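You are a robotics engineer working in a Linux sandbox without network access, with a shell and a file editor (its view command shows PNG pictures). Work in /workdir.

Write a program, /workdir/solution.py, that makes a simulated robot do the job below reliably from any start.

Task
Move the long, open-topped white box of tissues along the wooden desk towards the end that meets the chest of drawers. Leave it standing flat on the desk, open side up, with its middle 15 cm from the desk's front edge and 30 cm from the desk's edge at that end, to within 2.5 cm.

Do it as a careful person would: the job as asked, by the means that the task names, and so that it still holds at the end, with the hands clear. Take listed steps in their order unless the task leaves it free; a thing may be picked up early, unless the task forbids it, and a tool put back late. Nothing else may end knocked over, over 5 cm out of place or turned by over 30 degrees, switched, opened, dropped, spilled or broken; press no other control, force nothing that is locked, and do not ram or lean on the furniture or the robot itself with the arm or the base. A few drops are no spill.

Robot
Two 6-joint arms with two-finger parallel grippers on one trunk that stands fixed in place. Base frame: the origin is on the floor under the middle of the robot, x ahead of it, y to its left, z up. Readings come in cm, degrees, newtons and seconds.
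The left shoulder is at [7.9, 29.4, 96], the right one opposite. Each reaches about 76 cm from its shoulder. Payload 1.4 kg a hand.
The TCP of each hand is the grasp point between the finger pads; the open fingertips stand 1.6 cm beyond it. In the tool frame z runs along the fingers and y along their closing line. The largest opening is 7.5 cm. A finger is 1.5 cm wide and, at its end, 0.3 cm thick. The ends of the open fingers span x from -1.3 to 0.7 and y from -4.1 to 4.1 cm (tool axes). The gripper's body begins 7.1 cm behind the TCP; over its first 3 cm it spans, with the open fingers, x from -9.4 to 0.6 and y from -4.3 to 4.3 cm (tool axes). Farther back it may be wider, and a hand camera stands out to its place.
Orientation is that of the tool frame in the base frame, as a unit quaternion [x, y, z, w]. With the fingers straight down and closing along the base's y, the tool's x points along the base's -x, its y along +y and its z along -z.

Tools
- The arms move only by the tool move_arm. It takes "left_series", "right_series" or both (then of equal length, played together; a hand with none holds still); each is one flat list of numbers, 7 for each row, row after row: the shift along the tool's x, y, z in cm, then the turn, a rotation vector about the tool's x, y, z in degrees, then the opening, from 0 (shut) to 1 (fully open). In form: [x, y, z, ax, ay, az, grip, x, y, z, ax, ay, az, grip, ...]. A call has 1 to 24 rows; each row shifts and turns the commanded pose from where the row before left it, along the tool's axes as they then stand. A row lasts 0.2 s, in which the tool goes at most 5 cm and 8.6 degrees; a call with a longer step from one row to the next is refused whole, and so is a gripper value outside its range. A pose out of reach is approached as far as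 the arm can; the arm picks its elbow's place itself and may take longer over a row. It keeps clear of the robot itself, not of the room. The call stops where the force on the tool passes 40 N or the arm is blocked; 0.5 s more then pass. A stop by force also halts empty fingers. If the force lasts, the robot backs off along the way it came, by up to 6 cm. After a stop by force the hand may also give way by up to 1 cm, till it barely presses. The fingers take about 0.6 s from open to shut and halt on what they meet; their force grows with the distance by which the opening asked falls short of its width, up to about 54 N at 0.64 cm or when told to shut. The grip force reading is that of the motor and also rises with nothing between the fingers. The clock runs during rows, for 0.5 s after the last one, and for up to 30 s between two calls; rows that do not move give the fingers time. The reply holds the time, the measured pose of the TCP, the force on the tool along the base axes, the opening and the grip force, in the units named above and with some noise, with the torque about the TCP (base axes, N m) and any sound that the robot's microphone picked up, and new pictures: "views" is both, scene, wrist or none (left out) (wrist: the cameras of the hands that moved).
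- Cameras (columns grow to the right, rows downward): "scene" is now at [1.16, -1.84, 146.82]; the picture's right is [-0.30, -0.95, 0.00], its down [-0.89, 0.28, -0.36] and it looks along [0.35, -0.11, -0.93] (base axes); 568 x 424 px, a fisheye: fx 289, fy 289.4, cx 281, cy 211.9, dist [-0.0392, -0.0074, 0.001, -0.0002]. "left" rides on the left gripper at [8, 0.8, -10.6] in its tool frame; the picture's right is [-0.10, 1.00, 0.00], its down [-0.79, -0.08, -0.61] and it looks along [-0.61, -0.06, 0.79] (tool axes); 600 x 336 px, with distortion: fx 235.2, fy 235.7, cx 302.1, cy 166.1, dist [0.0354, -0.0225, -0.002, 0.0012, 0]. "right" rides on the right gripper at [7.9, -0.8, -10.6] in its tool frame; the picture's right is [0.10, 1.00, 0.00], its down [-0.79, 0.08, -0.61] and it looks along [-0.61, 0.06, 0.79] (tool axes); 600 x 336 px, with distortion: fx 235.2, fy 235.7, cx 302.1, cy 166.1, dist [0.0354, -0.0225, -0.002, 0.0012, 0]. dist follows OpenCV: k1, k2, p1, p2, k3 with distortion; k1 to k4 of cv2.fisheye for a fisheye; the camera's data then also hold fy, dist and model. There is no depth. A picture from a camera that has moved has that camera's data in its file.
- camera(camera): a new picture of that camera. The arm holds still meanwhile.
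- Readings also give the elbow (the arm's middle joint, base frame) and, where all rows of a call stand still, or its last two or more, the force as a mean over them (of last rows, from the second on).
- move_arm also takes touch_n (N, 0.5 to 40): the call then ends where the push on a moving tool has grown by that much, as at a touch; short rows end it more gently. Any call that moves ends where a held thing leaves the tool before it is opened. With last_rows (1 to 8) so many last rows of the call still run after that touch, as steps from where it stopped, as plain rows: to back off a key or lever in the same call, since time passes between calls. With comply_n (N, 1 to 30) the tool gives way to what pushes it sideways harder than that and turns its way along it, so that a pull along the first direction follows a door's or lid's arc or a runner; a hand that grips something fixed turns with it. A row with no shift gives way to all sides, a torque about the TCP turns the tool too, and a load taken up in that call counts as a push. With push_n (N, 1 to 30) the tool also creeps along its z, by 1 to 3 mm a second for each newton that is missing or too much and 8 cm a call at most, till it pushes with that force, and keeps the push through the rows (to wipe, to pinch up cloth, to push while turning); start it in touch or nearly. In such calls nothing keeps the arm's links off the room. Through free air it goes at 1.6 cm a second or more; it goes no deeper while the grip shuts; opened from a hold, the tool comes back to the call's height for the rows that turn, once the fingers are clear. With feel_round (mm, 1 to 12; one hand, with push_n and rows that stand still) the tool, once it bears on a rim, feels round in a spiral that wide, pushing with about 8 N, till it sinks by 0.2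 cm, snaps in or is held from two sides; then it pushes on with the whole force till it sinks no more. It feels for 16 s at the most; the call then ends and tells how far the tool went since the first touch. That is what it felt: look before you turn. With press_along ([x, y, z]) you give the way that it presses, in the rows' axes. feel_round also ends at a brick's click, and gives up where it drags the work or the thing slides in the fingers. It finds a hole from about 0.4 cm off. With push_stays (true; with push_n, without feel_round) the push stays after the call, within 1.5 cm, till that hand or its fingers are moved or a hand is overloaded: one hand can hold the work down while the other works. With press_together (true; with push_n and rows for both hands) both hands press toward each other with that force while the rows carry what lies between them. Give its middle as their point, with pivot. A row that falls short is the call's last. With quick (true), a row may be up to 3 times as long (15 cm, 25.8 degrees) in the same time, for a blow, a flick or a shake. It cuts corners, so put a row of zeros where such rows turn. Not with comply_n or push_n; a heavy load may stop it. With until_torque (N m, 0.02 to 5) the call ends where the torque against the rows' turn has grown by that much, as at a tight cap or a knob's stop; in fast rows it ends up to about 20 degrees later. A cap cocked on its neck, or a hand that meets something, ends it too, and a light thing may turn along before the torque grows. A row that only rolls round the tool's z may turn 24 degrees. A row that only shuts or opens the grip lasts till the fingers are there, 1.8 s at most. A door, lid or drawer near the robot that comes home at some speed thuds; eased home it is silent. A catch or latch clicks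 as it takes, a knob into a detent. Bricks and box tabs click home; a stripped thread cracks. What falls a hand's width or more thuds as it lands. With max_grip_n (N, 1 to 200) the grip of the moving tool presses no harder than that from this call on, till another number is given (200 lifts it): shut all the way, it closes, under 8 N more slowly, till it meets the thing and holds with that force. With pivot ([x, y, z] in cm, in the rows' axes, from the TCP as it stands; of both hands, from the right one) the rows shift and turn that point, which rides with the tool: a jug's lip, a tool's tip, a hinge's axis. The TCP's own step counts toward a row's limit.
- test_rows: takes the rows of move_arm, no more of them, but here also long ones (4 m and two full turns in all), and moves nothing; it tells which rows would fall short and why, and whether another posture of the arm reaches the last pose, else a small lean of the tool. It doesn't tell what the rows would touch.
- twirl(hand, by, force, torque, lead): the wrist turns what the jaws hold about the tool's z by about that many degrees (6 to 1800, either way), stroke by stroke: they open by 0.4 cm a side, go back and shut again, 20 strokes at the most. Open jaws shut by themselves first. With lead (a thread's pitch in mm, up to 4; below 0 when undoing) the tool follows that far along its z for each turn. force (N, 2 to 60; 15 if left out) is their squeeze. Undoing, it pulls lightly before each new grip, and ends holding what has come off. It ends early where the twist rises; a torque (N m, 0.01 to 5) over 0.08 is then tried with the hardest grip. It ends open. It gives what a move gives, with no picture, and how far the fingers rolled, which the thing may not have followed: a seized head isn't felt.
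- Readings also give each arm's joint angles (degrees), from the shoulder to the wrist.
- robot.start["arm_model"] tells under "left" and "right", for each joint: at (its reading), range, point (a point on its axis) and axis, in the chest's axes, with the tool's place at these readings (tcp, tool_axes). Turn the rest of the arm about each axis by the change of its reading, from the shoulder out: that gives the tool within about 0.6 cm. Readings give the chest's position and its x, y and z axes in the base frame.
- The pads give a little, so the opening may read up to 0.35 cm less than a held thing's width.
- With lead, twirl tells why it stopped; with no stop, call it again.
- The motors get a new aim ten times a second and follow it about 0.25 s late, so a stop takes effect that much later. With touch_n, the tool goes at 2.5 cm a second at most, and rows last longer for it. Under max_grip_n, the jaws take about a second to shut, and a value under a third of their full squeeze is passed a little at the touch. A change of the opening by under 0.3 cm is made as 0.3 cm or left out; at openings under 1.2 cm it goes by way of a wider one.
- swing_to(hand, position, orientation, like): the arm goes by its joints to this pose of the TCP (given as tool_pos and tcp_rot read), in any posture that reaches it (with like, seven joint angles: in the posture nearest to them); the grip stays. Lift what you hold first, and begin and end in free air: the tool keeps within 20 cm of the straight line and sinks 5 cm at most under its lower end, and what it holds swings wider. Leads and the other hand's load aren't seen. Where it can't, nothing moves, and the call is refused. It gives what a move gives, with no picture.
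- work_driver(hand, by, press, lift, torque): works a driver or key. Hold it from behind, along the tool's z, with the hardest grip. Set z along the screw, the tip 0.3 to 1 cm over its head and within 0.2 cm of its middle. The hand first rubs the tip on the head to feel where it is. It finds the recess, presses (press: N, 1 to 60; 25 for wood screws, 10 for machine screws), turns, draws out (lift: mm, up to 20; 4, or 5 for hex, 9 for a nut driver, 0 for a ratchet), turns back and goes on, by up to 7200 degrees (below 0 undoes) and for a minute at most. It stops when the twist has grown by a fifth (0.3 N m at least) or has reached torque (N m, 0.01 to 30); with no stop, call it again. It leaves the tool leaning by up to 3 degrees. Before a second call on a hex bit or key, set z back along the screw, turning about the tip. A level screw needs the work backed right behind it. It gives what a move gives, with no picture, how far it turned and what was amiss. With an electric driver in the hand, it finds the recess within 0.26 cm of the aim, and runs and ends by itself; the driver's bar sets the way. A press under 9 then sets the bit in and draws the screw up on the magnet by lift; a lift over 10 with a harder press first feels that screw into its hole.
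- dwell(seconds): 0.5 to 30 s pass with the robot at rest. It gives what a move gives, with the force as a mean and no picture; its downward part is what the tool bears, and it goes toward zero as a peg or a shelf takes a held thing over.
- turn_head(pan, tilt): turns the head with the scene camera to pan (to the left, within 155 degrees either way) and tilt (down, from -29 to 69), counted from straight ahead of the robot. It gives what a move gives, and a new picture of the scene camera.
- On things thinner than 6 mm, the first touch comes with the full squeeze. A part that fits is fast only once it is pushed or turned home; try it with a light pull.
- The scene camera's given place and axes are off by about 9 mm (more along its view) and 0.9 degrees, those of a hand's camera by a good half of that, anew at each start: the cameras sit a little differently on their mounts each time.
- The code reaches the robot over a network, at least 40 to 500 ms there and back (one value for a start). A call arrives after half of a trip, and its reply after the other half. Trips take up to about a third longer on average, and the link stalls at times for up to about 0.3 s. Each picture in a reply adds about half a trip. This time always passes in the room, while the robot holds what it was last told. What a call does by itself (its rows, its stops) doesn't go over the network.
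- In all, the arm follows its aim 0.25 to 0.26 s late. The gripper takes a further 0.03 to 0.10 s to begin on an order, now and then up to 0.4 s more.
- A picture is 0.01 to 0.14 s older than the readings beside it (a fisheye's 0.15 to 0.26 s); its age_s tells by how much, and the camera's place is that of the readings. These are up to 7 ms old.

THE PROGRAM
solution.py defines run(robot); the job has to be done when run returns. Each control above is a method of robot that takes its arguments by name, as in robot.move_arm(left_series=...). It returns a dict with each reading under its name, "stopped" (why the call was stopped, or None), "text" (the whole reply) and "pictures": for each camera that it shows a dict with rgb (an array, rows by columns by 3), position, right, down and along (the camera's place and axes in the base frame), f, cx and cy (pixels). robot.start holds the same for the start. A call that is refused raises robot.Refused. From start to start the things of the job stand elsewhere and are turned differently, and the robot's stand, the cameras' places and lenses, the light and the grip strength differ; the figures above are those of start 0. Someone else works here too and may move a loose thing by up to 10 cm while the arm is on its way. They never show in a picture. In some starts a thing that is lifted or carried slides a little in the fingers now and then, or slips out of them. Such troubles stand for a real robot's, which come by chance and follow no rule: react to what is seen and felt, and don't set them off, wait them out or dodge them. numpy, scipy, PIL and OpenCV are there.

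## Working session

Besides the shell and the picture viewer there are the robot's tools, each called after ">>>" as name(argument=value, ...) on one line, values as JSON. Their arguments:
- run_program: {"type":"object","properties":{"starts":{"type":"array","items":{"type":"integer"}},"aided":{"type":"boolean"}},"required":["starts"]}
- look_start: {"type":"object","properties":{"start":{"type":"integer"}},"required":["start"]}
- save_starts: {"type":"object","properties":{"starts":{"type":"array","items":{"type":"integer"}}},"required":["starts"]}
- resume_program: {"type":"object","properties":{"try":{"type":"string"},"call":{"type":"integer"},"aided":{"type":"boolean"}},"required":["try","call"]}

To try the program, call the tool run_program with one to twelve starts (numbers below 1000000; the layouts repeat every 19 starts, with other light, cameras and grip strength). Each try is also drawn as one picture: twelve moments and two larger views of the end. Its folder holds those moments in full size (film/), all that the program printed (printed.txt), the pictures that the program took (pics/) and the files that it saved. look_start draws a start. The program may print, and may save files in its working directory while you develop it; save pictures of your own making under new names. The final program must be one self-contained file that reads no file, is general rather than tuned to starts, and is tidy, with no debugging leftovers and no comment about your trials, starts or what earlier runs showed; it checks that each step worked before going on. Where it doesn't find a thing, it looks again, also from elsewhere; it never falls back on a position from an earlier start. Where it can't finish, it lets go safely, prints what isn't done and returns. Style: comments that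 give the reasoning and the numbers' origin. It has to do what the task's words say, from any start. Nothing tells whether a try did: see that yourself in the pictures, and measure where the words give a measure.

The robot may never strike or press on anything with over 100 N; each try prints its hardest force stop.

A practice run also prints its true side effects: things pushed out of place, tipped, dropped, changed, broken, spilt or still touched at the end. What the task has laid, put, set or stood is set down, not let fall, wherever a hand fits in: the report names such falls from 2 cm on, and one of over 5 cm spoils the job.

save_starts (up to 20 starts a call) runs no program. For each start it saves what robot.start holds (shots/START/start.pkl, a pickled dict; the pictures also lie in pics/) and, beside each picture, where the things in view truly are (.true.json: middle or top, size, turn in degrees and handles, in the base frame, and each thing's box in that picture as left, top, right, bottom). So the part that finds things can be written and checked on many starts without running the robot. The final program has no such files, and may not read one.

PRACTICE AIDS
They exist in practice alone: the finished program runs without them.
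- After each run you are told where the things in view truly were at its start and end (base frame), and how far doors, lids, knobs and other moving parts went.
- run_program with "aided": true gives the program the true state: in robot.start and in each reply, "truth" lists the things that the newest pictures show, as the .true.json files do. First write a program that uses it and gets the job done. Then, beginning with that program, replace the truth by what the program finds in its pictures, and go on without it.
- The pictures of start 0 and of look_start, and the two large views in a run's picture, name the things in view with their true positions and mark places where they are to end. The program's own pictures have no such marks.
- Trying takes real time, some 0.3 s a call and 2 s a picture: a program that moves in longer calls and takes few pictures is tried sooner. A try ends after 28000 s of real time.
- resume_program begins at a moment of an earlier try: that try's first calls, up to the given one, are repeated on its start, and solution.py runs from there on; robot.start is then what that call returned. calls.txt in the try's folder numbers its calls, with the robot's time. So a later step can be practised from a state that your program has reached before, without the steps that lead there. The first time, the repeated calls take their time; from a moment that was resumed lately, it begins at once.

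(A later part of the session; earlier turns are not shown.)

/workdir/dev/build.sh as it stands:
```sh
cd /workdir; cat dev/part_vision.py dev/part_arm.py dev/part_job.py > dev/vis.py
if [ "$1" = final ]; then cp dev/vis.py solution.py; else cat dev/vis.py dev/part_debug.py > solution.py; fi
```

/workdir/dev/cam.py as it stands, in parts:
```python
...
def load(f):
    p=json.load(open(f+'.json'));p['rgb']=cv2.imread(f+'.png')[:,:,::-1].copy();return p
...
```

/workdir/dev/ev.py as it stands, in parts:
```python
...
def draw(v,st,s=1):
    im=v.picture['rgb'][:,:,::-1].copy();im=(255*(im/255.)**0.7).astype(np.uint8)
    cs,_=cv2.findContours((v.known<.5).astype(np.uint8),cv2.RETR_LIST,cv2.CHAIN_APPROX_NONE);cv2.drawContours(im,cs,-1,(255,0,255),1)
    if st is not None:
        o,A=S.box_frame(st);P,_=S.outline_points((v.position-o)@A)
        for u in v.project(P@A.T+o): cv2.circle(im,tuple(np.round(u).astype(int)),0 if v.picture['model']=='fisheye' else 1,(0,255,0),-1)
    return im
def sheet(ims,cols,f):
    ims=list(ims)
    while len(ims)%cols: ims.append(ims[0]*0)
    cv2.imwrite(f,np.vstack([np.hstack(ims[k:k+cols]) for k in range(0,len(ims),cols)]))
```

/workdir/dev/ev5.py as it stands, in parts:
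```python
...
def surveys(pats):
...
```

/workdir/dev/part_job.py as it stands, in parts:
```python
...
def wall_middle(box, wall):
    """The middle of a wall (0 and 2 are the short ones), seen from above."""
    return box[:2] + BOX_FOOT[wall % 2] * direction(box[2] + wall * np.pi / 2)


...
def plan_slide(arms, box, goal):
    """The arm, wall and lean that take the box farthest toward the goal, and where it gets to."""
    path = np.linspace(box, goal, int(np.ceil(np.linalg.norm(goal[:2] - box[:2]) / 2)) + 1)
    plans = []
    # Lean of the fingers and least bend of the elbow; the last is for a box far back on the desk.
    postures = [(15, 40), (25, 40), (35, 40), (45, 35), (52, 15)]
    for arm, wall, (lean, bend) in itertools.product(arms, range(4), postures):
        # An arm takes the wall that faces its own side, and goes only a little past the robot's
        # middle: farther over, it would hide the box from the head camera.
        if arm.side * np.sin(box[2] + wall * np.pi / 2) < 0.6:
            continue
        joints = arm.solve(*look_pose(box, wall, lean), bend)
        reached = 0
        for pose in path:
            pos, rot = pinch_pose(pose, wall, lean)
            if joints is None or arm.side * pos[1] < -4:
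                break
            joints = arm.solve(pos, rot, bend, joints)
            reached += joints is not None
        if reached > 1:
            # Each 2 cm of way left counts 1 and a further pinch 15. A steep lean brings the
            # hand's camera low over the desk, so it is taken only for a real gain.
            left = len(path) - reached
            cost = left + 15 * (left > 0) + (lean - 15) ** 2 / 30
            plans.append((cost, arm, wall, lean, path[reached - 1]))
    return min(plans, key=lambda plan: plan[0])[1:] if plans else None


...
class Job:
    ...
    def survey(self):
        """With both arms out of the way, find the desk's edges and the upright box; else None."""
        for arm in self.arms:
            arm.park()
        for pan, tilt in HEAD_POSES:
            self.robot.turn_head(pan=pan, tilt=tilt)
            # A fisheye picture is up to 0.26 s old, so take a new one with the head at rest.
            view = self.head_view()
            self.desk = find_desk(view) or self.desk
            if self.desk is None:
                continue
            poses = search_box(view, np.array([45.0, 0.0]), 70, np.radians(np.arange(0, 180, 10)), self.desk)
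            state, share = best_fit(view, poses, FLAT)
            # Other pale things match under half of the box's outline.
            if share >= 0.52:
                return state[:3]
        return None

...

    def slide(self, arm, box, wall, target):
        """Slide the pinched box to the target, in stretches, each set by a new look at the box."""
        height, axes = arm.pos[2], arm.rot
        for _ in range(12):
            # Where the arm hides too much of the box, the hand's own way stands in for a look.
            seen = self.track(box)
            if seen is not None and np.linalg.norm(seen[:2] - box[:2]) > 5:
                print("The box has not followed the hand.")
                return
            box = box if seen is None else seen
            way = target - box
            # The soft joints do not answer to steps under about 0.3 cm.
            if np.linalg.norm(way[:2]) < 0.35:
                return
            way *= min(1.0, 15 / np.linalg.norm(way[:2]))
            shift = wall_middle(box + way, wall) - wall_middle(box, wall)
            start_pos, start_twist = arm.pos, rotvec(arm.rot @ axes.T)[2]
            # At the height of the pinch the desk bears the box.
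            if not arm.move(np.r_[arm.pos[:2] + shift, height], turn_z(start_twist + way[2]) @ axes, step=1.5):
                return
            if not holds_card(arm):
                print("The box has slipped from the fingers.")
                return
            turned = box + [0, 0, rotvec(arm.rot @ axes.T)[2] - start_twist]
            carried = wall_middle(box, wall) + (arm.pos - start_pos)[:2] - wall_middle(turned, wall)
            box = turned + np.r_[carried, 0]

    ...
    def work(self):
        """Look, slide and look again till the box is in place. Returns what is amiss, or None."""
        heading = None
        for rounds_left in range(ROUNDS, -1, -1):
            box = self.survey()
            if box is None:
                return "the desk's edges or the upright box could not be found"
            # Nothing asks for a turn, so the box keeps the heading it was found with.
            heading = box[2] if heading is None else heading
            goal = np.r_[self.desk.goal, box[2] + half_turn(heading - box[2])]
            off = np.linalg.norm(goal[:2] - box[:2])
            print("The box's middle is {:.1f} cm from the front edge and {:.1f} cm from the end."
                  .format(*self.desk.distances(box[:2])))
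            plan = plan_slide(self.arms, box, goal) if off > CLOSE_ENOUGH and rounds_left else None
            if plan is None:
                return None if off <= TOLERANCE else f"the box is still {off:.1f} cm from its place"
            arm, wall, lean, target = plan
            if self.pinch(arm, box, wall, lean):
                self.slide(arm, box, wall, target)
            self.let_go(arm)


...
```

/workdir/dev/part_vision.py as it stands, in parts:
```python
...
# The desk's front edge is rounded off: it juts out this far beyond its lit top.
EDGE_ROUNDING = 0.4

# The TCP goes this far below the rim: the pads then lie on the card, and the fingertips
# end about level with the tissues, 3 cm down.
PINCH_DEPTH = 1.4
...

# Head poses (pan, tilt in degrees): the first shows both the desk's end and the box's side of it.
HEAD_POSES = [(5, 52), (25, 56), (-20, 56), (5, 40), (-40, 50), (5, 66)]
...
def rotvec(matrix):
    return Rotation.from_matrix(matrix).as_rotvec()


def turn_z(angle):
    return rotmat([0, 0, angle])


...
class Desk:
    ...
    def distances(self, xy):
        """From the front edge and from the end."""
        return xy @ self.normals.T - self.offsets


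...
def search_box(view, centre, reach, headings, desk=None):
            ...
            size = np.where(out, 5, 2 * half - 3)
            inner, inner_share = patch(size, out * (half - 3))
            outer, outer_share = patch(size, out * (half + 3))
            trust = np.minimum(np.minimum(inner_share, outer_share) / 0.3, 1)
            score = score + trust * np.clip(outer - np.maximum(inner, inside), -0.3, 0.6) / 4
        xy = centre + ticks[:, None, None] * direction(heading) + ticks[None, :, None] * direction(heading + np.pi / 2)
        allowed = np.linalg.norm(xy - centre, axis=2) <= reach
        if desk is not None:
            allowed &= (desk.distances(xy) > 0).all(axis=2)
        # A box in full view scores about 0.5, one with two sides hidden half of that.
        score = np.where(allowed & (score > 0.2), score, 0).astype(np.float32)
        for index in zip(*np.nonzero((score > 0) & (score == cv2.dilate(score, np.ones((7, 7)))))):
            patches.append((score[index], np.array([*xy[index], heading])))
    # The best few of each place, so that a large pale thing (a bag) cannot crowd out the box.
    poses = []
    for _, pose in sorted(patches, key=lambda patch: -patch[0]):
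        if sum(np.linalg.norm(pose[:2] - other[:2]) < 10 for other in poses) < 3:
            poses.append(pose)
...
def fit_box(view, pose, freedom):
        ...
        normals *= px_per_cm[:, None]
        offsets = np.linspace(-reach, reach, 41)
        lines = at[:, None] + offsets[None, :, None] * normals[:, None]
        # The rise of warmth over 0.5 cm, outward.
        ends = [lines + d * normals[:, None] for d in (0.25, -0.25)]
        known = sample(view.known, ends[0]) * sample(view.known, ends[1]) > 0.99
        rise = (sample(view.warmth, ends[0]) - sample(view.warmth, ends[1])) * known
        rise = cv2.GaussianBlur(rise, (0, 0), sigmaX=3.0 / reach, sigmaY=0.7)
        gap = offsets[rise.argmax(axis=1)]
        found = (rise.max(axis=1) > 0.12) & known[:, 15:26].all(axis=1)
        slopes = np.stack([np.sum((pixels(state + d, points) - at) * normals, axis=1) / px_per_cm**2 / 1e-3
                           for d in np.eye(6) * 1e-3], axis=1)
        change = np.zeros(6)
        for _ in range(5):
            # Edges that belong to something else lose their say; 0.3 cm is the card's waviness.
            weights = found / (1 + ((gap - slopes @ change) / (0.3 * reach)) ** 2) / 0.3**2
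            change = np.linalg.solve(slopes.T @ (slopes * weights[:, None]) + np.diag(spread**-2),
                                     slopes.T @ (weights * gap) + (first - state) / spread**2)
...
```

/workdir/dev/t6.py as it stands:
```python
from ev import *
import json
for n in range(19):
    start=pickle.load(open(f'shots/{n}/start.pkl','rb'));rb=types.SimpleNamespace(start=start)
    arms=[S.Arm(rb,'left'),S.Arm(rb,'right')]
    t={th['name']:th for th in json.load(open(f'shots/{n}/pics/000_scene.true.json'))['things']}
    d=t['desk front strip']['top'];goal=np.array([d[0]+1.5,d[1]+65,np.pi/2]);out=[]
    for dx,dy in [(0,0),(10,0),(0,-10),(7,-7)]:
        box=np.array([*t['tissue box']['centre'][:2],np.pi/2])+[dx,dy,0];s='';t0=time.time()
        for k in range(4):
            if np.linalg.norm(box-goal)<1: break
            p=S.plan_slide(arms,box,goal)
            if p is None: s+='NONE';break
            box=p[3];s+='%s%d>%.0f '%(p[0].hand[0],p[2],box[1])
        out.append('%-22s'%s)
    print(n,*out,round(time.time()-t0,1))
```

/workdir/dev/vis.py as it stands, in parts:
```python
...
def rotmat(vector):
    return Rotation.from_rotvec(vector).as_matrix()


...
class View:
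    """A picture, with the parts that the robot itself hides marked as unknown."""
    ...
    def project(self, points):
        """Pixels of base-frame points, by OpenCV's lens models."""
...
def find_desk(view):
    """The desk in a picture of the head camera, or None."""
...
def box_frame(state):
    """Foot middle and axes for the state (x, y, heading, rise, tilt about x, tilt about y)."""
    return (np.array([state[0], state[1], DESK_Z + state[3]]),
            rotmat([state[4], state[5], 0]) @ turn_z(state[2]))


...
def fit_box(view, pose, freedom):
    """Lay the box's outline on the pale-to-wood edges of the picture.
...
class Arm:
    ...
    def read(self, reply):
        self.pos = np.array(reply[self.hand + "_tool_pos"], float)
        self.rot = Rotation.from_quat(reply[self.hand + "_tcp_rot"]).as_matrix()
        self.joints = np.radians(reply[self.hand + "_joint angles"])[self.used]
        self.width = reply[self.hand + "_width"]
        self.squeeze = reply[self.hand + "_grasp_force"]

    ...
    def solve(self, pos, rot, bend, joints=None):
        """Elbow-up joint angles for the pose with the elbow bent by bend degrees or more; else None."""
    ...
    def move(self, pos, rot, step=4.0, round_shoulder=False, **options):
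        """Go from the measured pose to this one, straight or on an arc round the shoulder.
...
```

```bash
cd /workdir && python - <<'EOF'
def edit(p,pairs):
    s=open(p).read()
    for a,b in pairs:
        assert s.count(a)==1,(p,a,s.count(a))
        s=s.replace(a,b)
    open(p,'w').write(s)
edit('dev/part_vision.py',[
('''# Head poses (pan''','''# No hand gets farther ahead than this: the shoulder's 8 cm and 76 cm of arm, slanting down.
FARTHEST = 80.0

# Head poses (pan'''),
('''            allowed &= (desk.distances(xy) > 0).all(axis=2)
''','''            allowed &= (desk.distances(xy) > 0).all(axis=2) & (xy[..., 0] < FARTHEST)
'''),
])
edit('dev/part_job.py',[
('''    # Lean of the fingers and least bend of the elbow; the last is for a box far back on the desk.
    postures = [(15, 40), (25, 40), (35, 40), (45, 35), (52, 15)]
''','''    # Lean of the fingers and least bend of the elbow. A bend of 55 degrees keeps 3 cm of reach
    # in hand for the head camera's error; the last two are for a box far back on the desk.
    postures = [(15, 55), (25, 55), (35, 55), (45, 45), (52, 15)]
'''),
('''            # Other pale things match under half of the box's outline.
            if share >= 0.52:
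''','''            # The box matches 0.6 or more of the outline, other pale things about a third.
            if share >= 0.46:
'''),
('''    def slide(self, arm, box, wall, target):
        """Slide the pinched box to the target, in stretches, each set by a new look at the box."""
        height, axes = arm.pos[2], arm.rot
        for _ in range(12):
''','''    def slide(self, arm, box, wall, target, precision):
        """Slide the pinched box to the target, in stretches, each set by a new look at the box."""
        height, axes = arm.pos[2], arm.rot
        # Within 1 cm of full stretch (a bend under 35 degrees) the arm lags and overshoots.
        bend = min(35, np.degrees(arm.joints[2]) - 5)
        for _ in range(10):
'''),
('''            way = target - box
            # The soft joints do not answer to steps under about 0.3 cm.
            if np.linalg.norm(way[:2]) < 0.35:
                return
            way *= min(1.0, 15 / np.linalg.norm(way[:2]))
            shift = wall_middle(box + way, wall) - wall_middle(box, wall)
            start_pos, start_twist = arm.pos, rotvec(arm.rot @ axes.T)[2]
            # At the height of the pinch the desk bears the box.
            if not arm.move(np.r_[arm.pos[:2] + shift, height], turn_z(start_twist + way[2]) @ axes, step=1.5):
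                return
''','''            distance = np.linalg.norm(target[:2] - box[:2])
            if distance < precision:
                return
            start_pos, start_twist = arm.pos, rotvec(arm.rot @ axes.T)[2]
            # The longest stretch within reach, at the height of the pinch, where the desk bears the box.
            for length in (15, 8, 4, 2, 1):
                way = (target - box) * min(1.0, length / distance)
                pos = np.r_[arm.pos[:2] + wall_middle(box + way, wall) - wall_middle(box, wall), height]
                rot = turn_z(start_twist + way[2]) @ axes
                if arm.solve(pos, rot, bend, arm.joints) is not None:
                    break
            else:
                return
            if not arm.move(pos, rot, step=1.5):
                return
'''),
('''                self.slide(arm, box, wall, target)
''','''                # The soft joints answer to no step under 0.3 cm; a halt on the way need not be exact.
                self.slide(arm, box, wall, target, precision=0.35 if np.allclose(target, goal) else 2.5)
'''),
])
EOF
sh dev/build.sh && time python dev/t6.py
```

```text
0 r25>12 l15>20          r25>8 l15>20           r25>12 l15>20          r25>10 l15>20          0.1
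1 r25>4 l25>25           l52>25                 r25>4 l25>25           r35>6 l25>25           0.1
2 r15>7 l15>25           r25>9 l15>25           r15>7 l15>25           r25>10 l15>25          0.1
3 r25>10 l15>20          r45>14 l15>20          r25>10 l15>20          r45>14 l15>20          0.1
4 l45>25                 r52>14 l25>25          r35>8 l25>25           r45>14 l25>25          0.1
5 l25>20                 r25>10 l15>20          r15>8 l15>20           r15>5 l15>20           0.1
6 r35>15                 r45>15                 r45>15                 r45>15                 0.0
7 r35>15                 r35>15                 r35>15                 r35>15                 0.0
8 r25>-1 l35>15          r45>15                 r25>1 l25>15           r45>15                 0.0
9 r25>3 l25>15           r45>15                 r45>15                 r45>15                 0.0
10 l25>25                 l45>25                 r15>9 l15>25           r25>12 l15>25          0.1
11 r35>10 l25>20          r52>14 l25>20          r45>14 l15>20          r52>14 l15>20          0.0
12 r25>9 l15>20           r45>15 l15>20          r25>8 l15>20           r35>15 l15>20          0.0
13 r35>15                 r35>15                 r35>15                 r35>15                 0.1
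14 r35>15                 r35>15                 r35>15                 r35>15                 0.0
15 l25>20                 l35>20                 r15>12 l15>20          r15>10 l15>20          0.1
16 r35>7 l25>25           r52>14 l25>25          r35>9 l25>25           r45>13 l25>25          0.1
17 r15>4 l15>20           r35>14 l15>20          r15>4 l15>20           r35>14 l15>20          0.1
18 r15>9 l15>25           r25>14 l15>25          r15>11 l15>25          r25>14 l15>25          0.1
real	0m4.376s
user	0m4.534s
sys	0m0.032s
```

>>> run_program(starts=[33,35,43,39,42,47,49,50,51,55,56,46])

```text
start 33: the program ran to its end; ended at 49 s after 29 calls; force stops 0; side effects: none; picture: runs/009_start33/film.png
truly, at the start (base frame, cm): tissue box middle [55.1, -27.9, 78.6], turned -90.0 degrees; desk front strip top [49.5, -50.0, 75.0], turned -90.0 degrees; pencil drawer middle [56.2, 21.5, 64.4], slid to 0.0 (shut 0.0, open 31.2)
truly, at the end (base frame, cm): tissue box middle [51.4, 14.6, 78.6], turned -91.0 degrees; desk front strip top [49.5, -50.0, 75.0], turned -90.0 degrees
truly, parts that move: pencil drawer slides from 0 (shut) to 312 (open) mm: 0 at the start, 0 to 0 on the way, 0 at the end; cable drawer slides from 0 (shut) to 312 (open) mm: 0 at the start, 0 to 0 on the way, 0 at the end; top desk drawer slides from 0 (shut) to 343 (open) mm: 0 at the start, 0 to 0 on the way, 0 at the end; front tripod leg turns from 0 (shut) to 55 (open) degrees: -0 at the start, -0 to -0 on the way, -0 at the end; hard case clasp turns from 0 (shut) to 100 (open) degrees: 0 at the start, 0 to 0 on the way, 0 at the end; lower tripod leg turns from 0 (shut) to 55 (open) degrees: -0 at the start, -0 to -0 on the way, -0 at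 the end; rear tripod leg turns from 0 (shut) to 55 (open) degrees: -0 at the start, -0 to -0 on the way, -0 at the end
The box's middle is 19.1 cm from the front edge and 71.6 cm from the end.
The box's middle is 15.2 cm from the front edge and 29.9 cm from the end.
Done: the box stands in its place and the hands are clear.

start 35: the program ran to its end; ended at 108 s after 50 calls; force stops 0; side effects: none; picture: runs/009_start35/film.png
truly, at the start (base frame, cm): tissue box middle [61.8, -21.9, 78.6], turned -90.0 degrees; desk front strip top [54.5, -40.0, 75.0], turned -90.0 degrees
truly, at the end (base frame, cm): tissue box middle [55.7, 25.7, 78.6], turned -93.0 degrees; desk front strip top [54.5, -40.0, 75.0], turned -90.0 degrees
truly, parts that move: cable drawer slides from 0 (shut) to 312 (open) mm: 0 at the start, 0 to 0 on the way, 0 at the end; top desk drawer slides from 0 (shut) to 343 (open) mm: 0 at the start, 0 to 0 on the way, 0 at the end; kettle switch turns from 0 (shut) to 14 (open) degrees: 0 at the start, 0 to 0 on the way, 0 at the end; drum of reel number fifteen turns from 0 (shut) to 360 (open) degrees: -29 at the start, -29 to -29 on the way, -29 at the end; front tripod leg turns from 0 (shut) to 55 (open) degrees: -0 at the start, -0 to -0 on the way, -0 at the end; lower tripod leg turns from 0 (shut) to 55 (open) degrees: -0 at the start, -0 to -0 on the way, -0 at the end; hard case clasp turns from 0 (shut) to 100 (open) degrees: 0 at the start, 0 to 0 on the way, 0 at the end; rear tripod leg turns from 0 (shut) to 55 (open) degrees: -0 at the start, -0 to -0 on the way, -0 at the end
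The box's middle is 21.0 cm from the front edge and 77.3 cm from the end.
The box's middle is 18.7 cm from the front edge and 57.8 cm from the end.
The box's middle is 14.7 cm from the front edge and 30.0 cm from the end.
Done: the box stands in its place and the hands are clear.

start 43: the program ran to its end; ended at 66 s after 34 calls; force stops 0; side effects: none; picture: runs/009_start43/film.png
truly, at the start (base frame, cm): tissue box middle [45.1, -15.3, 78.6], turned -90.0 degrees; desk front strip top [49.5, -45.0, 75.0], turned -90.0 degrees; plug charger middle [71.2, -55.0, 76.2], turned -86.0 degrees; plug of reel number fifteen middle [68.8, -68.6, 77.2], turned 6.0 degrees; top desk drawer middle [57.3, -65.0, 59.9], slid to 0.0 (shut 0.0, open 34.3)
truly, at the end (base frame, cm): tissue box middle [50.5, 19.7, 78.6], turned -92.0 degrees; desk front strip top [49.5, -45.0, 75.0], turned -90.0 degrees
truly, parts that move: top desk drawer slides from 0 (shut) to 343 (open) mm: 0 at the start, 0 to 0 on the way, 0 at the end; cable drawer slides from 0 (shut) to 312 (open) mm: 0 at the start, 0 to 0 on the way, 0 at the end; front tripod leg turns from 0 (shut) to 55 (open) degrees: -0 at the start, -0 to -0 on the way, -0 at the end; lower tripod leg turns from 0 (shut) to 55 (open) degrees: -0 at the start, -0 to -0 on the way, -0 at the end; rear tripod leg turns from 0 (shut) to 55 (open) degrees: -0 at the start, -0 to -0 on the way, -0 at the end; pencil drawer slides from 0 (shut) to 312 (open) mm: 0 at the start, 0 to 0 on the way, 0 at the end; hard case clasp turns from 0 (shut) to 100 (open) degrees: 0 at the start, 0 to 0 on the way, 0 at the end
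The box's middle is 9.2 cm from the front edge and 64.3 cm from the end.
The box has been moved.
The box's middle is 15.2 cm from the front edge and 59.7 cm from the end.
The box's middle is 14.4 cm from the front edge and 30.0 cm from the end.
Done: the box stands in its place and the hands are clear.

start 39: the program ran to its end; ended at 47 s after 29 calls; force stops 0; side effects: none; picture: runs/009_start39/film.png
truly, at the start (base frame, cm): tissue box middle [56.1, -11.9, 78.6], turned -90.0 degrees; desk front strip top [54.5, -40.0, 75.0], turned -90.0 degrees; top desk drawer middle [62.3, -60.0, 59.9], slid to 0.0 (shut 0.0, open 34.3); plug charger middle [76.2, -50.0, 76.2], turned -86.0 degrees; pencil drawer middle [61.2, 31.5, 64.4], slid to 0.0 (shut 0.0, open 31.2); plug of reel number fifteen middle [73.8, -63.6, 77.2], turned 6.0 degrees
truly, at the end (base frame, cm): tissue box middle [55.7, 25.3, 78.6], turned -92.0 degrees; desk front strip top [54.5, -40.0, 75.0], turned -90.0 degrees
truly, parts that move: top desk drawer slides from 0 (shut) to 343 (open) mm: 0 at the start, 0 to 0 on the way, 0 at the end; pencil drawer slides from 0 (shut) to 312 (open) mm: 0 at the start, 0 to 0 on the way, 0 at the end; cable drawer slides from 0 (shut) to 312 (open) mm: 0 at the start, 0 to 0 on the way, 0 at the end; front tripod leg turns from 0 (shut) to 55 (open) degrees: -0 at the start, -0 to -0 on the way, -0 at the end; hard case clasp turns from 0 (shut) to 100 (open) degrees: 0 at the start, 0 to 0 on the way, 0 at the end; lower tripod leg turns from 0 (shut) to 55 (open) degrees: -0 at the start, -0 to -0 on the way, -0 at the end; rear tripod leg turns from 0 (shut) to 55 (open) degrees: -0 at the start, -0 to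 -0 on the way, -0 at the end
The box's middle is 15.1 cm from the front edge and 66.6 cm from the end.
The box's middle is 14.6 cm from the front edge and 29.9 cm from the end.
Done: the box stands in its place and the hands are clear.

start 42: the program ran to its end; ended at 48 s after 29 calls; force stops 0; side effects: none; picture: runs/009_start42/film.png
truly, at the start (base frame, cm): tissue box middle [62.3, -8.9, 78.6], turned -90.0 degrees; desk front strip top [54.5, -40.0, 75.0], turned -90.0 degrees; pencil drawer middle [61.2, 31.5, 64.4], slid to 0.0 (shut 0.0, open 31.2); cable drawer middle [61.2, -13.7, 64.4], slid to 0.0 (shut 0.0, open 31.2)
truly, at the end (base frame, cm): tissue box middle [55.5, 27.4, 78.6], turned -92.0 degrees; desk front strip top [54.5, -40.0, 75.0], turned -90.0 degrees
truly, parts that move: pencil drawer slides from 0 (shut) to 312 (open) mm: 0 at the start, 0 to 0 on the way, 0 at the end; cable drawer slides from 0 (shut) to 312 (open) mm: 0 at the start, 0 to 0 on the way, 0 at the end; front tripod leg turns from 0 (shut) to 55 (open) degrees: -0 at the start, -0 to -0 on the way, -0 at the end; lower tripod leg turns from 0 (shut) to 55 (open) degrees: -0 at the start, -0 to -0 on the way, -0 at the end; rear tripod leg turns from 0 (shut) to 55 (open) degrees: -0 at the start, -0 to -0 on the way, -0 at the end; hard case clasp turns from 0 (shut) to 100 (open) degrees: 0 at the start, 0 to 0 on the way, 0 at the end
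The box's middle is 21.8 cm from the front edge and 65.9 cm from the end.
The box's middle is 14.7 cm from the front edge and 29.7 cm from the end.
Done: the box stands in its place and the hands are clear.

start 47: the program ran to its end; ended at 76 s after 43 calls; force stops 0; side effects: none; picture: runs/009_start47/film.png
truly, at the start (base frame, cm): tissue box middle [55.6, -35.3, 78.6], turned -90.0 degrees; desk front strip top [54.5, -50.0, 75.0], turned -90.0 degrees
truly, at the end (base frame, cm): tissue box middle [56.1, 15.4, 78.6], turned -91.0 degrees; desk front strip top [54.5, -50.0, 75.0], turned -90.0 degrees
truly, parts that move: cable drawer slides from 0 (shut) to 312 (open) mm: 0 at the start, 0 to 0 on the way, 0 at the end; top desk drawer slides from 0 (shut) to 343 (open) mm: 0 at the start, 0 to 0 on the way, 0 at the end; kettle switch turns from 0 (shut) to 14 (open) degrees: 0 at the start, 0 to 0 on the way, 0 at the end; front tripod leg turns from 0 (shut) to 55 (open) degrees: -0 at the start, -0 to -0 on the way, -0 at the end; lower tripod leg turns from 0 (shut) to 55 (open) degrees: -0 at the start, -0 to -0 on the way, -0 at the end; hard case clasp turns from 0 (shut) to 100 (open) degrees: 0 at the start, 0 to 0 on the way, 0 at the end; rear tripod leg turns from 0 (shut) to 55 (open) degrees: -0 at the start, -0 to -0 on the way, -0 at the end; pencil drawer slides from 0 (shut) to 312 (open) mm: 0 at the start, 0 to 0 on the way, 0 at the end
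The box's middle is 14.9 cm from the front edge and 81.0 cm from the end.
The box's middle is 15.4 cm from the front edge and 40.2 cm from the end.
The box's middle is 15.1 cm from the front edge and 30.0 cm from the end.
Done: the box stands in its place and the hands are clear.

start 49: the program ran to its end; ended at 96 s after 60 calls; force stops 0; side effects: none; picture: runs/009_start49/film.png
truly, at the start (base frame, cm): tissue box middle [61.5, -30.9, 78.6], turned -90.0 degrees; desk front strip top [54.5, -45.0, 75.0], turned -90.0 degrees; pencil drawer middle [61.2, 26.5, 64.4], slid to 0.0 (shut 0.0, open 31.2)
truly, at the end (base frame, cm): tissue box middle [55.7, 20.3, 78.6], turned -89.0 degrees; desk front strip top [54.5, -45.0, 75.0], turned -90.0 degrees
truly, parts that move: pencil drawer slides from 0 (shut) to 312 (open) mm: 0 at the start, 0 to 0 on the way, 0 at the end; cable drawer slides from 0 (shut) to 312 (open) mm: 0 at the start, 0 to 0 on the way, 0 at the end; top desk drawer slides from 0 (shut) to 343 (open) mm: 0 at the start, 0 to 0 on the way, 0 at the end; kettle switch turns from 0 (shut) to 14 (open) degrees: 0 at the start, 0 to 0 on the way, 0 at the end; front tripod leg turns from 0 (shut) to 55 (open) degrees: -0 at the start, -0 to -0 on the way, -0 at the end; lower tripod leg turns from 0 (shut) to 55 (open) degrees: -0 at the start, -0 to -0 on the way, -0 at the end; hard case clasp turns from 0 (shut) to 100 (open) degrees: 0 at the start, 0 to 0 on the way, 0 at the end; rear tripod leg turns from 0 (shut) to 55 (open) degrees: -0 at the start, -0 to -0 on the way, -0 at the end
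The box's middle is 20.4 cm from the front edge and 80.5 cm from the end.
The box has been moved.
The box's middle is 13.8 cm from the front edge and 78.2 cm from the end.
The box's middle is 14.6 cm from the front edge and 45.7 cm from the end.
The box's middle is 14.5 cm from the front edge and 29.8 cm from the end.
Done: the box stands in its place and the hands are clear.

start 50: the program ran to its end; ended at 72 s after 41 calls; force stops 0; side effects: none; picture: runs/009_start50/film.png
truly, at the start (base frame, cm): tissue box middle [58.2, -10.4, 78.6], turned -90.0 degrees; desk front strip top [49.5, -45.0, 75.0], turned -90.0 degrees; pencil drawer middle [56.2, 26.5, 64.4], slid to 0.0 (shut 0.0, open 31.2)
truly, at the end (base frame, cm): tissue box middle [50.7, 20.0, 78.6], turned -92.0 degrees; desk front strip top [49.5, -45.0, 75.0], turned -90.0 degrees
truly, parts that move: pencil drawer slides from 0 (shut) to 312 (open) mm: 0 at the start, 0 to 0 on the way, 0 at the end; cable drawer slides from 0 (shut) to 312 (open) mm: 0 at the start, 0 to 0 on the way, 0 at the end; front tripod leg turns from 0 (shut) to 55 (open) degrees: -0 at the start, -0 to -0 on the way, -0 at the end; lower tripod leg turns from 0 (shut) to 55 (open) degrees: -0 at the start, -0 to -0 on the way, -0 at the end; rear tripod leg turns from 0 (shut) to 55 (open) degrees: -0 at the start, -0 to -0 on the way, -0 at the end; drum of reel number fifteen turns from 0 (shut) to 360 (open) degrees: -29 at the start, -29 to -29 on the way, -29 at the end
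The box's middle is 22.4 cm from the front edge and 59.8 cm from the end.
The box's middle is 18.0 cm from the front edge and 41.2 cm from the end.
The box's middle is 14.7 cm from the front edge and 29.8 cm from the end.
Done: the box stands in its place and the hands are clear.

start 51: the program ran to its end; ended at 52 s after 25 calls; force stops 0; side effects: none; picture: runs/009_start51/film.png
truly, at the start (base frame, cm): tissue box middle [44.0, -23.0, 78.6], turned -90.0 degrees; desk front strip top [49.5, -50.0, 75.0], turned -90.0 degrees; pencil drawer middle [56.2, 21.5, 64.4], slid to 0.0 (shut 0.0, open 31.2); plug charger middle [71.2, -60.0, 76.2], turned -86.0 degrees
truly, at the end (base frame, cm): tissue box middle [51.0, 14.8, 78.6], turned -90.0 degrees; desk front strip top [49.5, -50.0, 75.0], turned -90.0 degrees
truly, parts that move: pencil drawer slides from 0 (shut) to 312 (open) mm: 0 at the start, 0 to 0 on the way, 0 at the end; cable drawer slides from 0 (shut) to 312 (open) mm: 0 at the start, 0 to 0 on the way, 0 at the end; top desk drawer slides from 0 (shut) to 343 (open) mm: 0 at the start, 0 to 0 on the way, 0 at the end; front tripod leg turns from 0 (shut) to 55 (open) degrees: -0 at the start, -0 to -0 on the way, -0 at the end; lower tripod leg turns from 0 (shut) to 55 (open) degrees: -0 at the start, -0 to -0 on the way, -0 at the end; rear tripod leg turns from 0 (shut) to 55 (open) degrees: -0 at the start, -0 to -0 on the way, -0 at the end
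The box's middle is 8.1 cm from the front edge and 67.6 cm from the end.
The box's middle is 15.0 cm from the front edge and 30.1 cm from the end.
Done: the box stands in its place and the hands are clear.

start 55: the program ran to its end; ended at 77 s after 43 calls; force stops 0; side effects: none; picture: runs/009_start55/film.png
truly, at the start (base frame, cm): tissue box middle [52.5, -29.0, 78.6], turned -90.0 degrees; desk front strip top [49.5, -45.0, 75.0], turned -90.0 degrees; pencil drawer middle [56.2, 26.5, 64.4], slid to 0.0 (shut 0.0, open 31.2)
truly, at the end (base frame, cm): tissue box middle [51.1, 19.8, 78.6], turned -91.0 degrees; desk front strip top [49.5, -45.0, 75.0], turned -90.0 degrees
truly, parts that move: pencil drawer slides from 0 (shut) to 312 (open) mm: 0 at the start, 0 to 0 on the way, 0 at the end; cable drawer slides from 0 (shut) to 312 (open) mm: 0 at the start, 0 to 0 on the way, 0 at the end; top desk drawer slides from 0 (shut) to 343 (open) mm: 0 at the start, 0 to 0 on the way, 0 at the end; kettle switch turns from 0 (shut) to 14 (open) degrees: 0 at the start, 0 to 0 on the way, 0 at the end; front tripod leg turns from 0 (shut) to 55 (open) degrees: -0 at the start, -0 to -0 on the way, -0 at the end; hard case clasp turns from 0 (shut) to 100 (open) degrees: 0 at the start, 0 to 0 on the way, 0 at the end; lower tripod leg turns from 0 (shut) to 55 (open) degrees: -0 at the start, -0 to -0 on the way, -0 at the end; rear tripod leg turns from 0 (shut) to 55 (open) degrees: -0 at the start, -0 to -0 on the way, -0 at the end
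The box's middle is 16.7 cm from the front edge and 78.8 cm from the end.
The box's middle is 15.1 cm from the front edge and 41.7 cm from the end.
The box's middle is 15.0 cm from the front edge and 29.9 cm from the end.
Done: the box stands in its place and the hands are clear.

start 56: the program ran to its end; ended at 104 s after 55 calls; force stops 0; side effects: none; picture: runs/009_start56/film.png
truly, at the start (base frame, cm): tissue box middle [50.4, -21.6, 78.6], turned -90.0 degrees; desk front strip top [44.5, -40.0, 75.0], turned -90.0 degrees; plug of reel number fifteen middle [63.8, -63.6, 77.2], turned 6.0 degrees; plug charger middle [66.2, -50.0, 76.2], turned -86.0 degrees; top desk drawer middle [52.3, -60.0, 59.9], slid to 0.0 (shut 0.0, open 34.3)
truly, at the end (base frame, cm): tissue box middle [46.3, 24.9, 78.6], turned -90.0 degrees; desk front strip top [44.5, -40.0, 75.0], turned -90.0 degrees
truly, parts that move: top desk drawer slides from 0 (shut) to 343 (open) mm: 0 at the start, 0 to 0 on the way, 0 at the end; cable drawer slides from 0 (shut) to 312 (open) mm: 0 at the start, 0 to 0 on the way, 0 at the end; kettle switch turns from 0 (shut) to 14 (open) degrees: 0 at the start, 0 to 0 on the way, 0 at the end; front tripod leg turns from 0 (shut) to 55 (open) degrees: -0 at the start, -0 to -0 on the way, -0 at the end; lower tripod leg turns from 0 (shut) to 55 (open) degrees: -0 at the start, -0 to -0 on the way, -0 at the end; rear tripod leg turns from 0 (shut) to 55 (open) degrees: -0 at the start, -0 to -0 on the way, -0 at the end; pencil drawer slides from 0 (shut) to 312 (open) mm: 0 at the start, 0 to 0 on the way, 0 at the end
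The box's middle is 19.6 cm from the front edge and 75.5 cm from the end.
The box's middle is 16.2 cm from the front edge and 43.6 cm from the end.
The box's middle is 15.0 cm from the front edge and 29.7 cm from the end.
Done: the box stands in its place and the hands are clear.

start 46: the program ran to its end; ended at 67 s after 38 calls; force stops 0; side effects: none; picture: runs/009_start46/film.png
truly, at the start (base frame, cm): tissue box middle [59.9, -12.5, 78.6], turned -90.0 degrees; desk front strip top [54.5, -50.0, 75.0], turned -90.0 degrees
truly, at the end (base frame, cm): tissue box middle [56.0, 14.7, 78.6], turned -90.0 degrees; desk front strip top [54.5, -50.0, 75.0], turned -90.0 degrees
truly, parts that move: cable drawer slides from 0 (shut) to 312 (open) mm: 0 at the start, 0 to 0 on the way, 0 at the end; front tripod leg turns from 0 (shut) to 55 (open) degrees: -0 at the start, -0 to -0 on the way, -0 at the end; lower tripod leg turns from 0 (shut) to 55 (open) degrees: -0 at the start, -0 to -0 on the way, -0 at the end; rear tripod leg turns from 0 (shut) to 55 (open) degrees: -0 at the start, -0 to -0 on the way, -0 at the end; pencil drawer slides from 0 (shut) to 312 (open) mm: 0 at the start, 0 to 0 on the way, 0 at the end; hard case clasp turns from 0 (shut) to 100 (open) degrees: 0 at the start, 0 to 0 on the way, 0 at the end
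The box's middle is 18.7 cm from the front edge and 56.3 cm from the end.
The box's middle is 16.1 cm from the front edge and 42.3 cm from the end.
The box's middle is 14.8 cm from the front edge and 29.8 cm from the end.
Done: the box stands in its place and the hands are clear.
```

```bash
cd /workdir && grep -v -e text -e asked runs/009_start42/moves.txt; cat > dev/ev7.py <<'EOF'
from ev5 import *
ims=[]
for name,i,v,e in surveys(sys.argv[1:]):
    if not i: continue
    desk=S.find_desk(v);im=draw(v,e['state'])
    im=cv2.resize(im,None,fx=3,fy=3,interpolation=cv2.INTER_CUBIC)
    corner=np.linalg.solve(desk.normals,desk.offsets)
    print(name,i,'corner',corner,'normals',np.degrees(np.arctan2(desk.normals[:,1],desk.normals[:,0])),e['state'][:2],v.position)
    for a,b in [(0,1),(1,0)]:
        P=np.array([[*np.linalg.solve(desk.normals,desk.offsets+np.eye(2)[a]*s),75] for s in np.arange(0,70,3)])
        for u in v.project(P): cv2.circle(im,tuple(np.round(u*3+1).astype(int)),1,(0,255,255),-1)
    ims.append(im[240:960,240:1040])
sheet(ims[-2:],2,'dev/m1.png')
EOF
python dev/ev7.py runs/009_start39 runs/009_start42; cat runs/009_start42/pics/005_scene.json
```

```text
   left 13 [13.98 55.07 99.52] 7.49 0.1 {} True
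   right 17 [ 14.11 -55.11  99.44] 7.49 0.0 {} True
FIT fisheye [62.09 -7.04 88.74  0.    0.   -0.  ] 0.64 0.33
PLAN ('left', 0, 45, array([55.59, 28.89,  1.55])) [55.59 28.89  1.55]
   left 2 [13.93 54.99 99.64] 7.49 0.1 {} True
   left 26 [47.73  0.11 88.98] 7.49 0.0 {} True
FIT radial [62.16 -9.85 89.35  1.07 -2.35 -0.77] 0.72 0
   left 6 [58.39  1.61 85.99] 7.49 0.0 {} True
FIT fisheye [62.04 -7.05 89.44  0.   -0.   -0.  ] 0.31 0
   left 8 [62.1   1.57 81.23] 7.49 0.1 {'touch_n': 18} True
FIT fisheye [62.04 -7.03 89.65  0.   -0.   -0.  ] 0.31 0
   left 2 [62.07  1.83 80.98] 0.33 20.8 {'max_grip_n': 12.0} True
FIT fisheye [62.05 -7.44 89.49  0.   -0.   -0.  ] 0.31 0
   left 12 [60.11 15.95 80.86] 0.33 19.4 {} True
FIT fisheye [60.23  5.8  89.99  0.   -0.   -0.  ] 0.5 0
   left 11 [57.43 30.8  80.96] 0.33 20.1 {} True
FIT fisheye [57.34 20.61 88.72  0.   -0.   -0.  ] 0.52 0
   left 7 [55.77 39.27 81.  ] 0.33 20.3 {} True
FIT fisheye [55.72 29.32 88.72  0.   -0.   -0.  ] 0.52 0.15
   left 2 [55.66 39.15 80.99] 0.33 20.7 {} True
FIT fisheye [55.68 29.29 89.19  0.   -0.   -0.  ] 0.52 0.15
   left 2 [55.6  39.05 80.96] 0.33 20.8 {} True
FIT fisheye [55.64 29.22 89.13  0.   -0.   -0.  ] 0.54 0.15
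   left 2 [54.91 38.71 80.52] 7.49 0.0 {} True
   left 9 [45.47 39.22 91.25] 7.49 0.0 {} True
   left 14 [ 13.69  54.92 100.07] 7.49 0.0 {} True
FIT fisheye [55.33 29.13 88.18  0.    0.   -0.  ] 0.53 0.32
009_start39 10 corner [39.7  54.95] normals [ -0.23 -90.55] [54.17 24.89] [  3.68   0.72 148.95]
009_start42 10 corner [40.84 58.79] normals [ -0.48 -89.7 ] [55.33 29.13] [  3.67   0.72 148.94]
{"position": [3.67, 0.72, 148.94], "right": [0.0867, -0.9962, 0.0], "down": [-0.7845, -0.0682, -0.6163], "along": [0.614, 0.0534, -0.7875], "f": 289.0, "cx": 281.0, "cy": 211.9, "fy": 289.4, "dist": [-0.0392, -0.0074, 0.001, -0.0002], "model": "fisheye", "age_s": 0.237}
```

View /workdir/dev/m1.png

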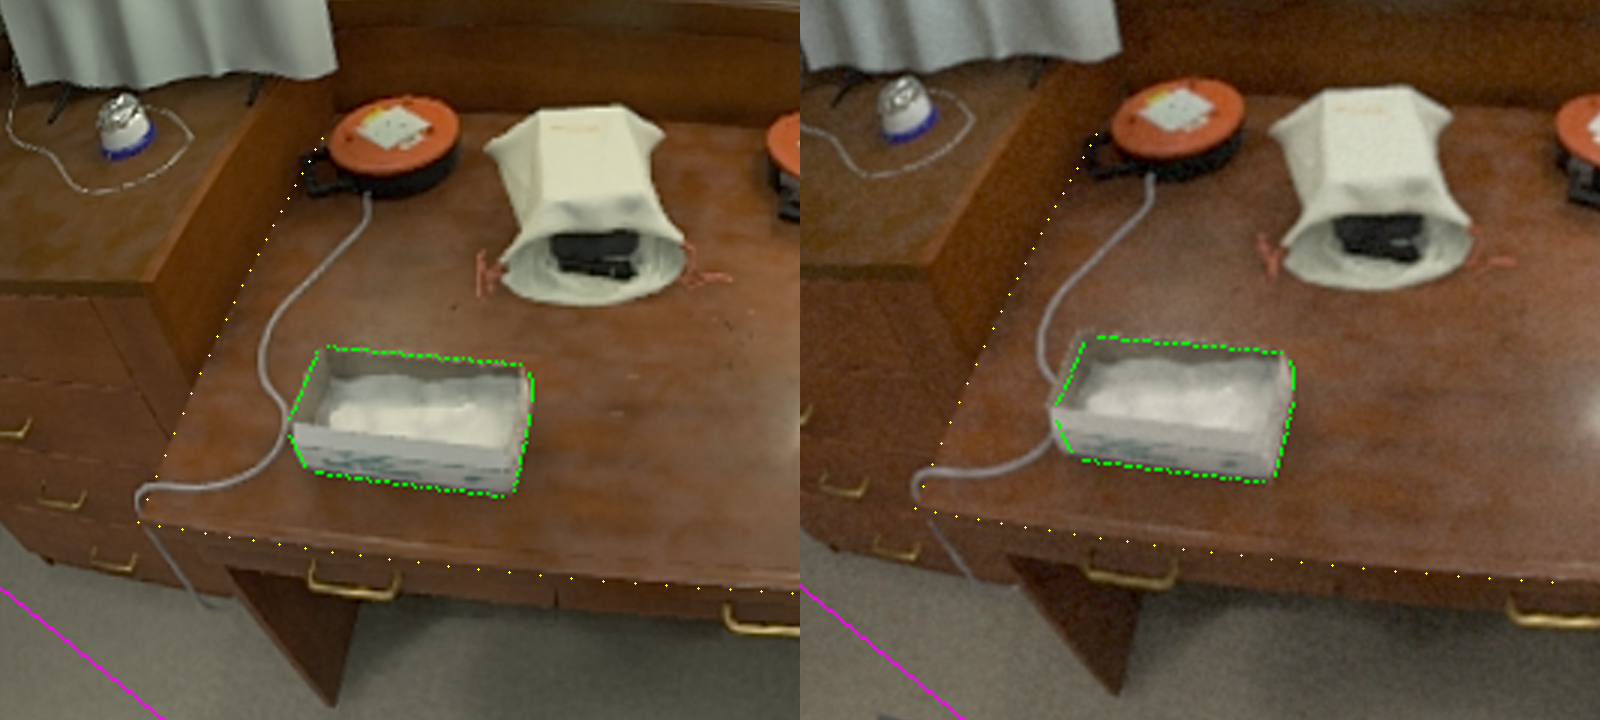

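```bash
cd /workdir && ls runs/009_start42 runs/009_start42/film | head -40; cat > dev/truth.py <<'EOF'
# run: (box x, box y, strip x, strip y) at the end, copied from the run reports
T={'007_start21':(50.7,24.8,49.5,-40),'007_start22':(50.2,20.4,49.5,-45),'007_start24':(50.7,18.6,49.5,-45),'007_start26':(51.3,14.5,49.5,-50),
'007_start27':(56.2,15.4,54.5,-50),'007_start28':(56.4,14.1,54.5,-50),'007_start29':(46.3,24.2,44.5,-40),'007_start31':(50.6,21.1,49.5,-45),
'007_start33':(51.5,14.0,49.5,-50),'007_start34':(46.0,19.9,44.5,-45),'007_start35':(55.7,25.6,54.5,-40),'007_start36':(51.0,21.3,49.5,-45),
'008_start24':(51.5,19.0,49.5,-45),'009_start33':(51.4,14.6,49.5,-50),'009_start35':(55.7,25.7,54.5,-40),'009_start43':(50.5,19.7,49.5,-45),
'009_start39':(55.7,25.3,54.5,-40),'009_start42':(55.5,27.4,54.5,-40),'009_start47':(56.1,15.4,54.5,-50),'009_start49':(55.7,20.3,54.5,-45),
'009_start50':(50.7,20.0,49.5,-45),'009_start51':(51.0,14.8,49.5,-50),'009_start55':(51.1,19.8,49.5,-45),'009_start56':(46.3,24.9,44.5,-40),
'009_start46':(56.0,14.7,54.5,-50)}
EOF
cat > dev/ev8.py <<'EOF'
from ev import *
from truth import T
import copy
def data():
    for name,(x,y,sx,sy) in T.items():
        e=pickle.load(open(f'runs/{name}/fits.pkl','rb'))[-1]
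        v=S.View(e['picture'],[],0);v.known=e['known'].astype(np.float32)
        yield name,v,e['state'][:3],np.array([x-sx+13.5,sy+95-y])
def levelled(v,st):
    o,A=S.box_frame(st);R=S.rotmat([st[4],st[5],0])
    w=copy.copy(v);w.position=(v.position-o)@R+[st[0],st[1],S.DESK_Z];w.axes=v.axes@R
    return w
if __name__=='__main__':
    F=[S.FLAT,(0.6,0.001),(1.2,0.001),(3,0.001),(1.2,0.012),(3,0.03)];E=[]
    for name,v,pose,true in data():
        row=[];info=[]
        for f in F:
            st,q=S.fit_box(v,pose,f);d=S.find_desk(levelled(v,st))
            row.append(d.distances(st[:2])-true);info.append((st[3],q))
        E.append(row);print(name,np.array(row)[:,1],'rise',np.array(info)[3:5,0],'share',np.array(info)[[0,2,3],1],np.degrees(st[4:]))
    E=np.array(E)
    for k,n in enumerate('xy'): print(n,'mean',E[...,k].mean(0),'sd',E[...,k].std(0),'max',abs(E[...,k]).max(0))
EOF
python dev/ev8.py
```

```text
runs/009_start42:
calls.txt
film
film.png
fits.pkl
moves.txt
pics
printed.txt
solution.py

runs/009_start42/film:
00_0s.png
01_8s.png
02_9s.png
03_19s.png
04_22s.png
05_28s.png
06_31s.png
07_37s.png
08_38s.png
09_47s.png
10_48s.png
11_48s.png
007_start21 [-0.37 -0.51 -0.55 -0.55 -0.64 -0.86] rise [0.46 0.43] share [0.86 0.84 0.83] [0.84 0.19]
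007_start22 [ 0.37 -0.24 -0.33 -0.36 -0.43 -0.74] rise [1.48 1.41] share [0.74 0.83 0.83] [1.   0.25]
007_start24 [-0.91 -0.77 -0.73 -0.73 -0.79 -0.87] rise [-0.41 -0.39] share [0.83 0.86 0.86] [0.34 0.01]
007_start26 [-0.12 -0.62 -0.71 -0.71 -0.87 -1.34] rise [1.25 1.12] share [0.8  0.83 0.83] [1.79 0.11]
007_start27 [ 0.18 -0.42 -0.49 -0.53 -0.68 -1.  ] rise [1.79 1.64] share [0.8  0.91 0.91] [ 1.43 -0.29]
007_start28 [-0.68 -0.53 -0.52 -0.5  -0.57 -0.73] rise [-0.45 -0.44] share [0.78 0.79 0.79] [ 0.63 -0.14]
007_start29 [-0.63 -0.55 -0.56 -0.54 -0.65 -0.99] rise [-0.21 -0.2 ] share [0.83 0.83 0.83] [ 1.16 -0.32]
007_start31 [ 1.07 -0.26 -0.5  -0.56 -0.56 -0.76] rise [2.93 2.79] share [0.6  0.77 0.77] [0.6  0.02]
007_start33 [-0.48 -0.41 -0.4  -0.4  -0.53 -0.85] rise [-0.21 -0.24] share [0.87 0.87 0.87] [1.28 0.2 ]
007_start34 [-0.07 -0.21 -0.21 -0.22 -0.28 -0.45] rise [0.41 0.4 ] share [0.86 0.85 0.85] [ 0.57 -0.19]
007_start35 [ 0.65 -0.2  -0.32 -0.35 -0.45 -0.72] rise [1.8 1.7] share [0.64 0.81 0.81] [0.97 0.66]
007_start36 [ 1.37 -0.17 -0.38 -0.43 -0.41 -0.56] rise [3.17 3.04] share [0.58 0.81 0.82] [ 0.38 -0.2 ]
008_start24 [-0.88 -0.78 -0.75 -0.75 -0.8  -0.86] rise [-0.36 -0.33] share [0.83 0.85 0.85] [0.26 0.23]
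009_start33 [-0.49 -0.49 -0.49 -0.49 -0.69 -1.27] rise [ 0.02 -0.06] share [0.85 0.85 0.85] [ 2.24 -0.07]
009_start35 [ 0.72 -0.05 -0.18 -0.21 -0.3  -0.61] rise [1.69 1.62] share [0.71 0.86 0.86] [1.05 0.19]
009_start43 [-0.26 -0.44 -0.49 -0.48 -0.57 -0.8 ] rise [0.58 0.57] share [0.87 0.86 0.86] [0.89 0.04]
009_start39 [ 0.23 -0.21 -0.27 -0.28 -0.36 -0.6 ] rise [1.09 1.04] share [0.86 0.92 0.92] [0.82 0.56]
009_start42 [ 2.14  0.26 -0.11 -0.16 -0.3  -0.8 ] rise [3.99 3.77] share [0.53 0.83 0.83] [1.78 0.36]
009_start47 [ 0.42 -0.28 -0.4  -0.43 -0.43 -1.16] rise [1.6  1.53] share [0.66 0.77 0.77] [ 2.01 -0.03]
009_start49 [ 0.14 -0.24 -0.3  -0.3  -0.38 -0.67] rise [0.99 0.96] share [0.86 0.86 0.86] [0.98 0.47]
009_start50 [-0.16 -0.49 -0.53 -0.55 -0.55 -0.65] rise [0.98 0.94] share [0.84 0.84 0.84] [0.32 0.46]
009_start51 [-0.09 -0.48 -0.52 -0.53 -0.69 -1.08] rise [0.96 0.88] share [0.85 0.85 0.85] [1.49 0.03]
009_start55 [-0.32 -0.63 -0.69 -0.68 -0.72 -0.84] rise [0.96 0.94] share [0.85 0.83 0.83] [0.41 0.4 ]
009_start56 [-0.38 -0.41 -0.42 -0.41 -0.5  -0.76] rise [0.11 0.1 ] share [0.83 0.82 0.82] [ 0.91 -0.12]
009_start46 [-0.54 -0.45 -0.42 -0.43 -0.65 -1.12] rise [-0.34 -0.35] share [0.76 0.77 0.77] [1.99 0.7 ]
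x mean [-0.09 -0.2  -0.22 -0.23 -0.22 -0.2 ] sd [0.15 0.06 0.06 0.06 0.06 0.07] max [0.33 0.3  0.31 0.31 0.32 0.32]
y mean [ 0.04 -0.38 -0.45 -0.46 -0.55 -0.84] sd [0.71 0.22 0.16 0.16 0.16 0.22] max [2.14 0.78 0.75 0.75 0.87 1.34]
```

```bash
cd /workdir && python - <<'EOF'
def edit(p,pairs):
    s=open(p).read()
    for a,b in pairs:
        assert s.count(a)==1,(p,a,s.count(a))
        s=s.replace(a,b)
    open(p,'w').write(s)
edit('dev/part_vision.py',[
('''        gap = offsets[rise.argmax(axis=1)]
''','''        gap = offsets[rise.argmax(axis=1)] - BLEED_PX / px_per_cm
'''),
('''EDGE_ROUNDING = 0.4
''','''EDGE_ROUNDING = 0.4
# In a blurred picture white card bleeds into dark wood, so its edge shows this far outside.
BLEED_PX = 0.4
'''),
])
EOF
sh dev/build.sh; cat > dev/ev9.py <<'EOF'
from ev8 import *
D=list(data())
for b in (0,0.2,0.3,0.4,0.5):
    S.BLEED_PX=b;E=[]
    for name,v,pose,true in D:
        st,q=S.fit_box(v,pose,(2,0.001));d=S.find_desk(levelled(v,st))
        E.append([*(d.distances(st[:2])-true),st[3],q])
    E=np.array(E);print(b,'mean',E.mean(0),'sd',E.std(0),'min',E.min(0),'max',E.max(0))
EOF
python dev/ev9.py
```

```text
0 mean [-0.23 -0.46  0.96  0.84] sd [0.06 0.16 1.14 0.04] min [-0.31 -0.75 -0.45  0.77] max [-0.12 -0.16  3.93  0.92]
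0.2 mean [-0.12 -0.3   0.54  0.84] sd [0.06 0.16 1.14 0.04] min [-0.2  -0.59 -0.88  0.77] max [-0.02  0.02  3.51  0.92]
0.3 mean [-0.06 -0.22  0.33  0.84] sd [0.06 0.16 1.15 0.04] min [-0.14 -0.52 -1.13  0.77] max [0.05 0.11 3.32 0.92]
0.4 mean [-0.01 -0.13  0.12  0.84] sd [0.06 0.17 1.15 0.04] min [-0.09 -0.43 -1.37  0.77] max [0.1  0.19 3.11 0.92]
0.5 mean [ 0.04 -0.05 -0.09  0.83] sd [0.06 0.16 1.16 0.04] min [-0.06 -0.35 -1.62  0.75] max [0.16 0.27 2.91 0.91]
```

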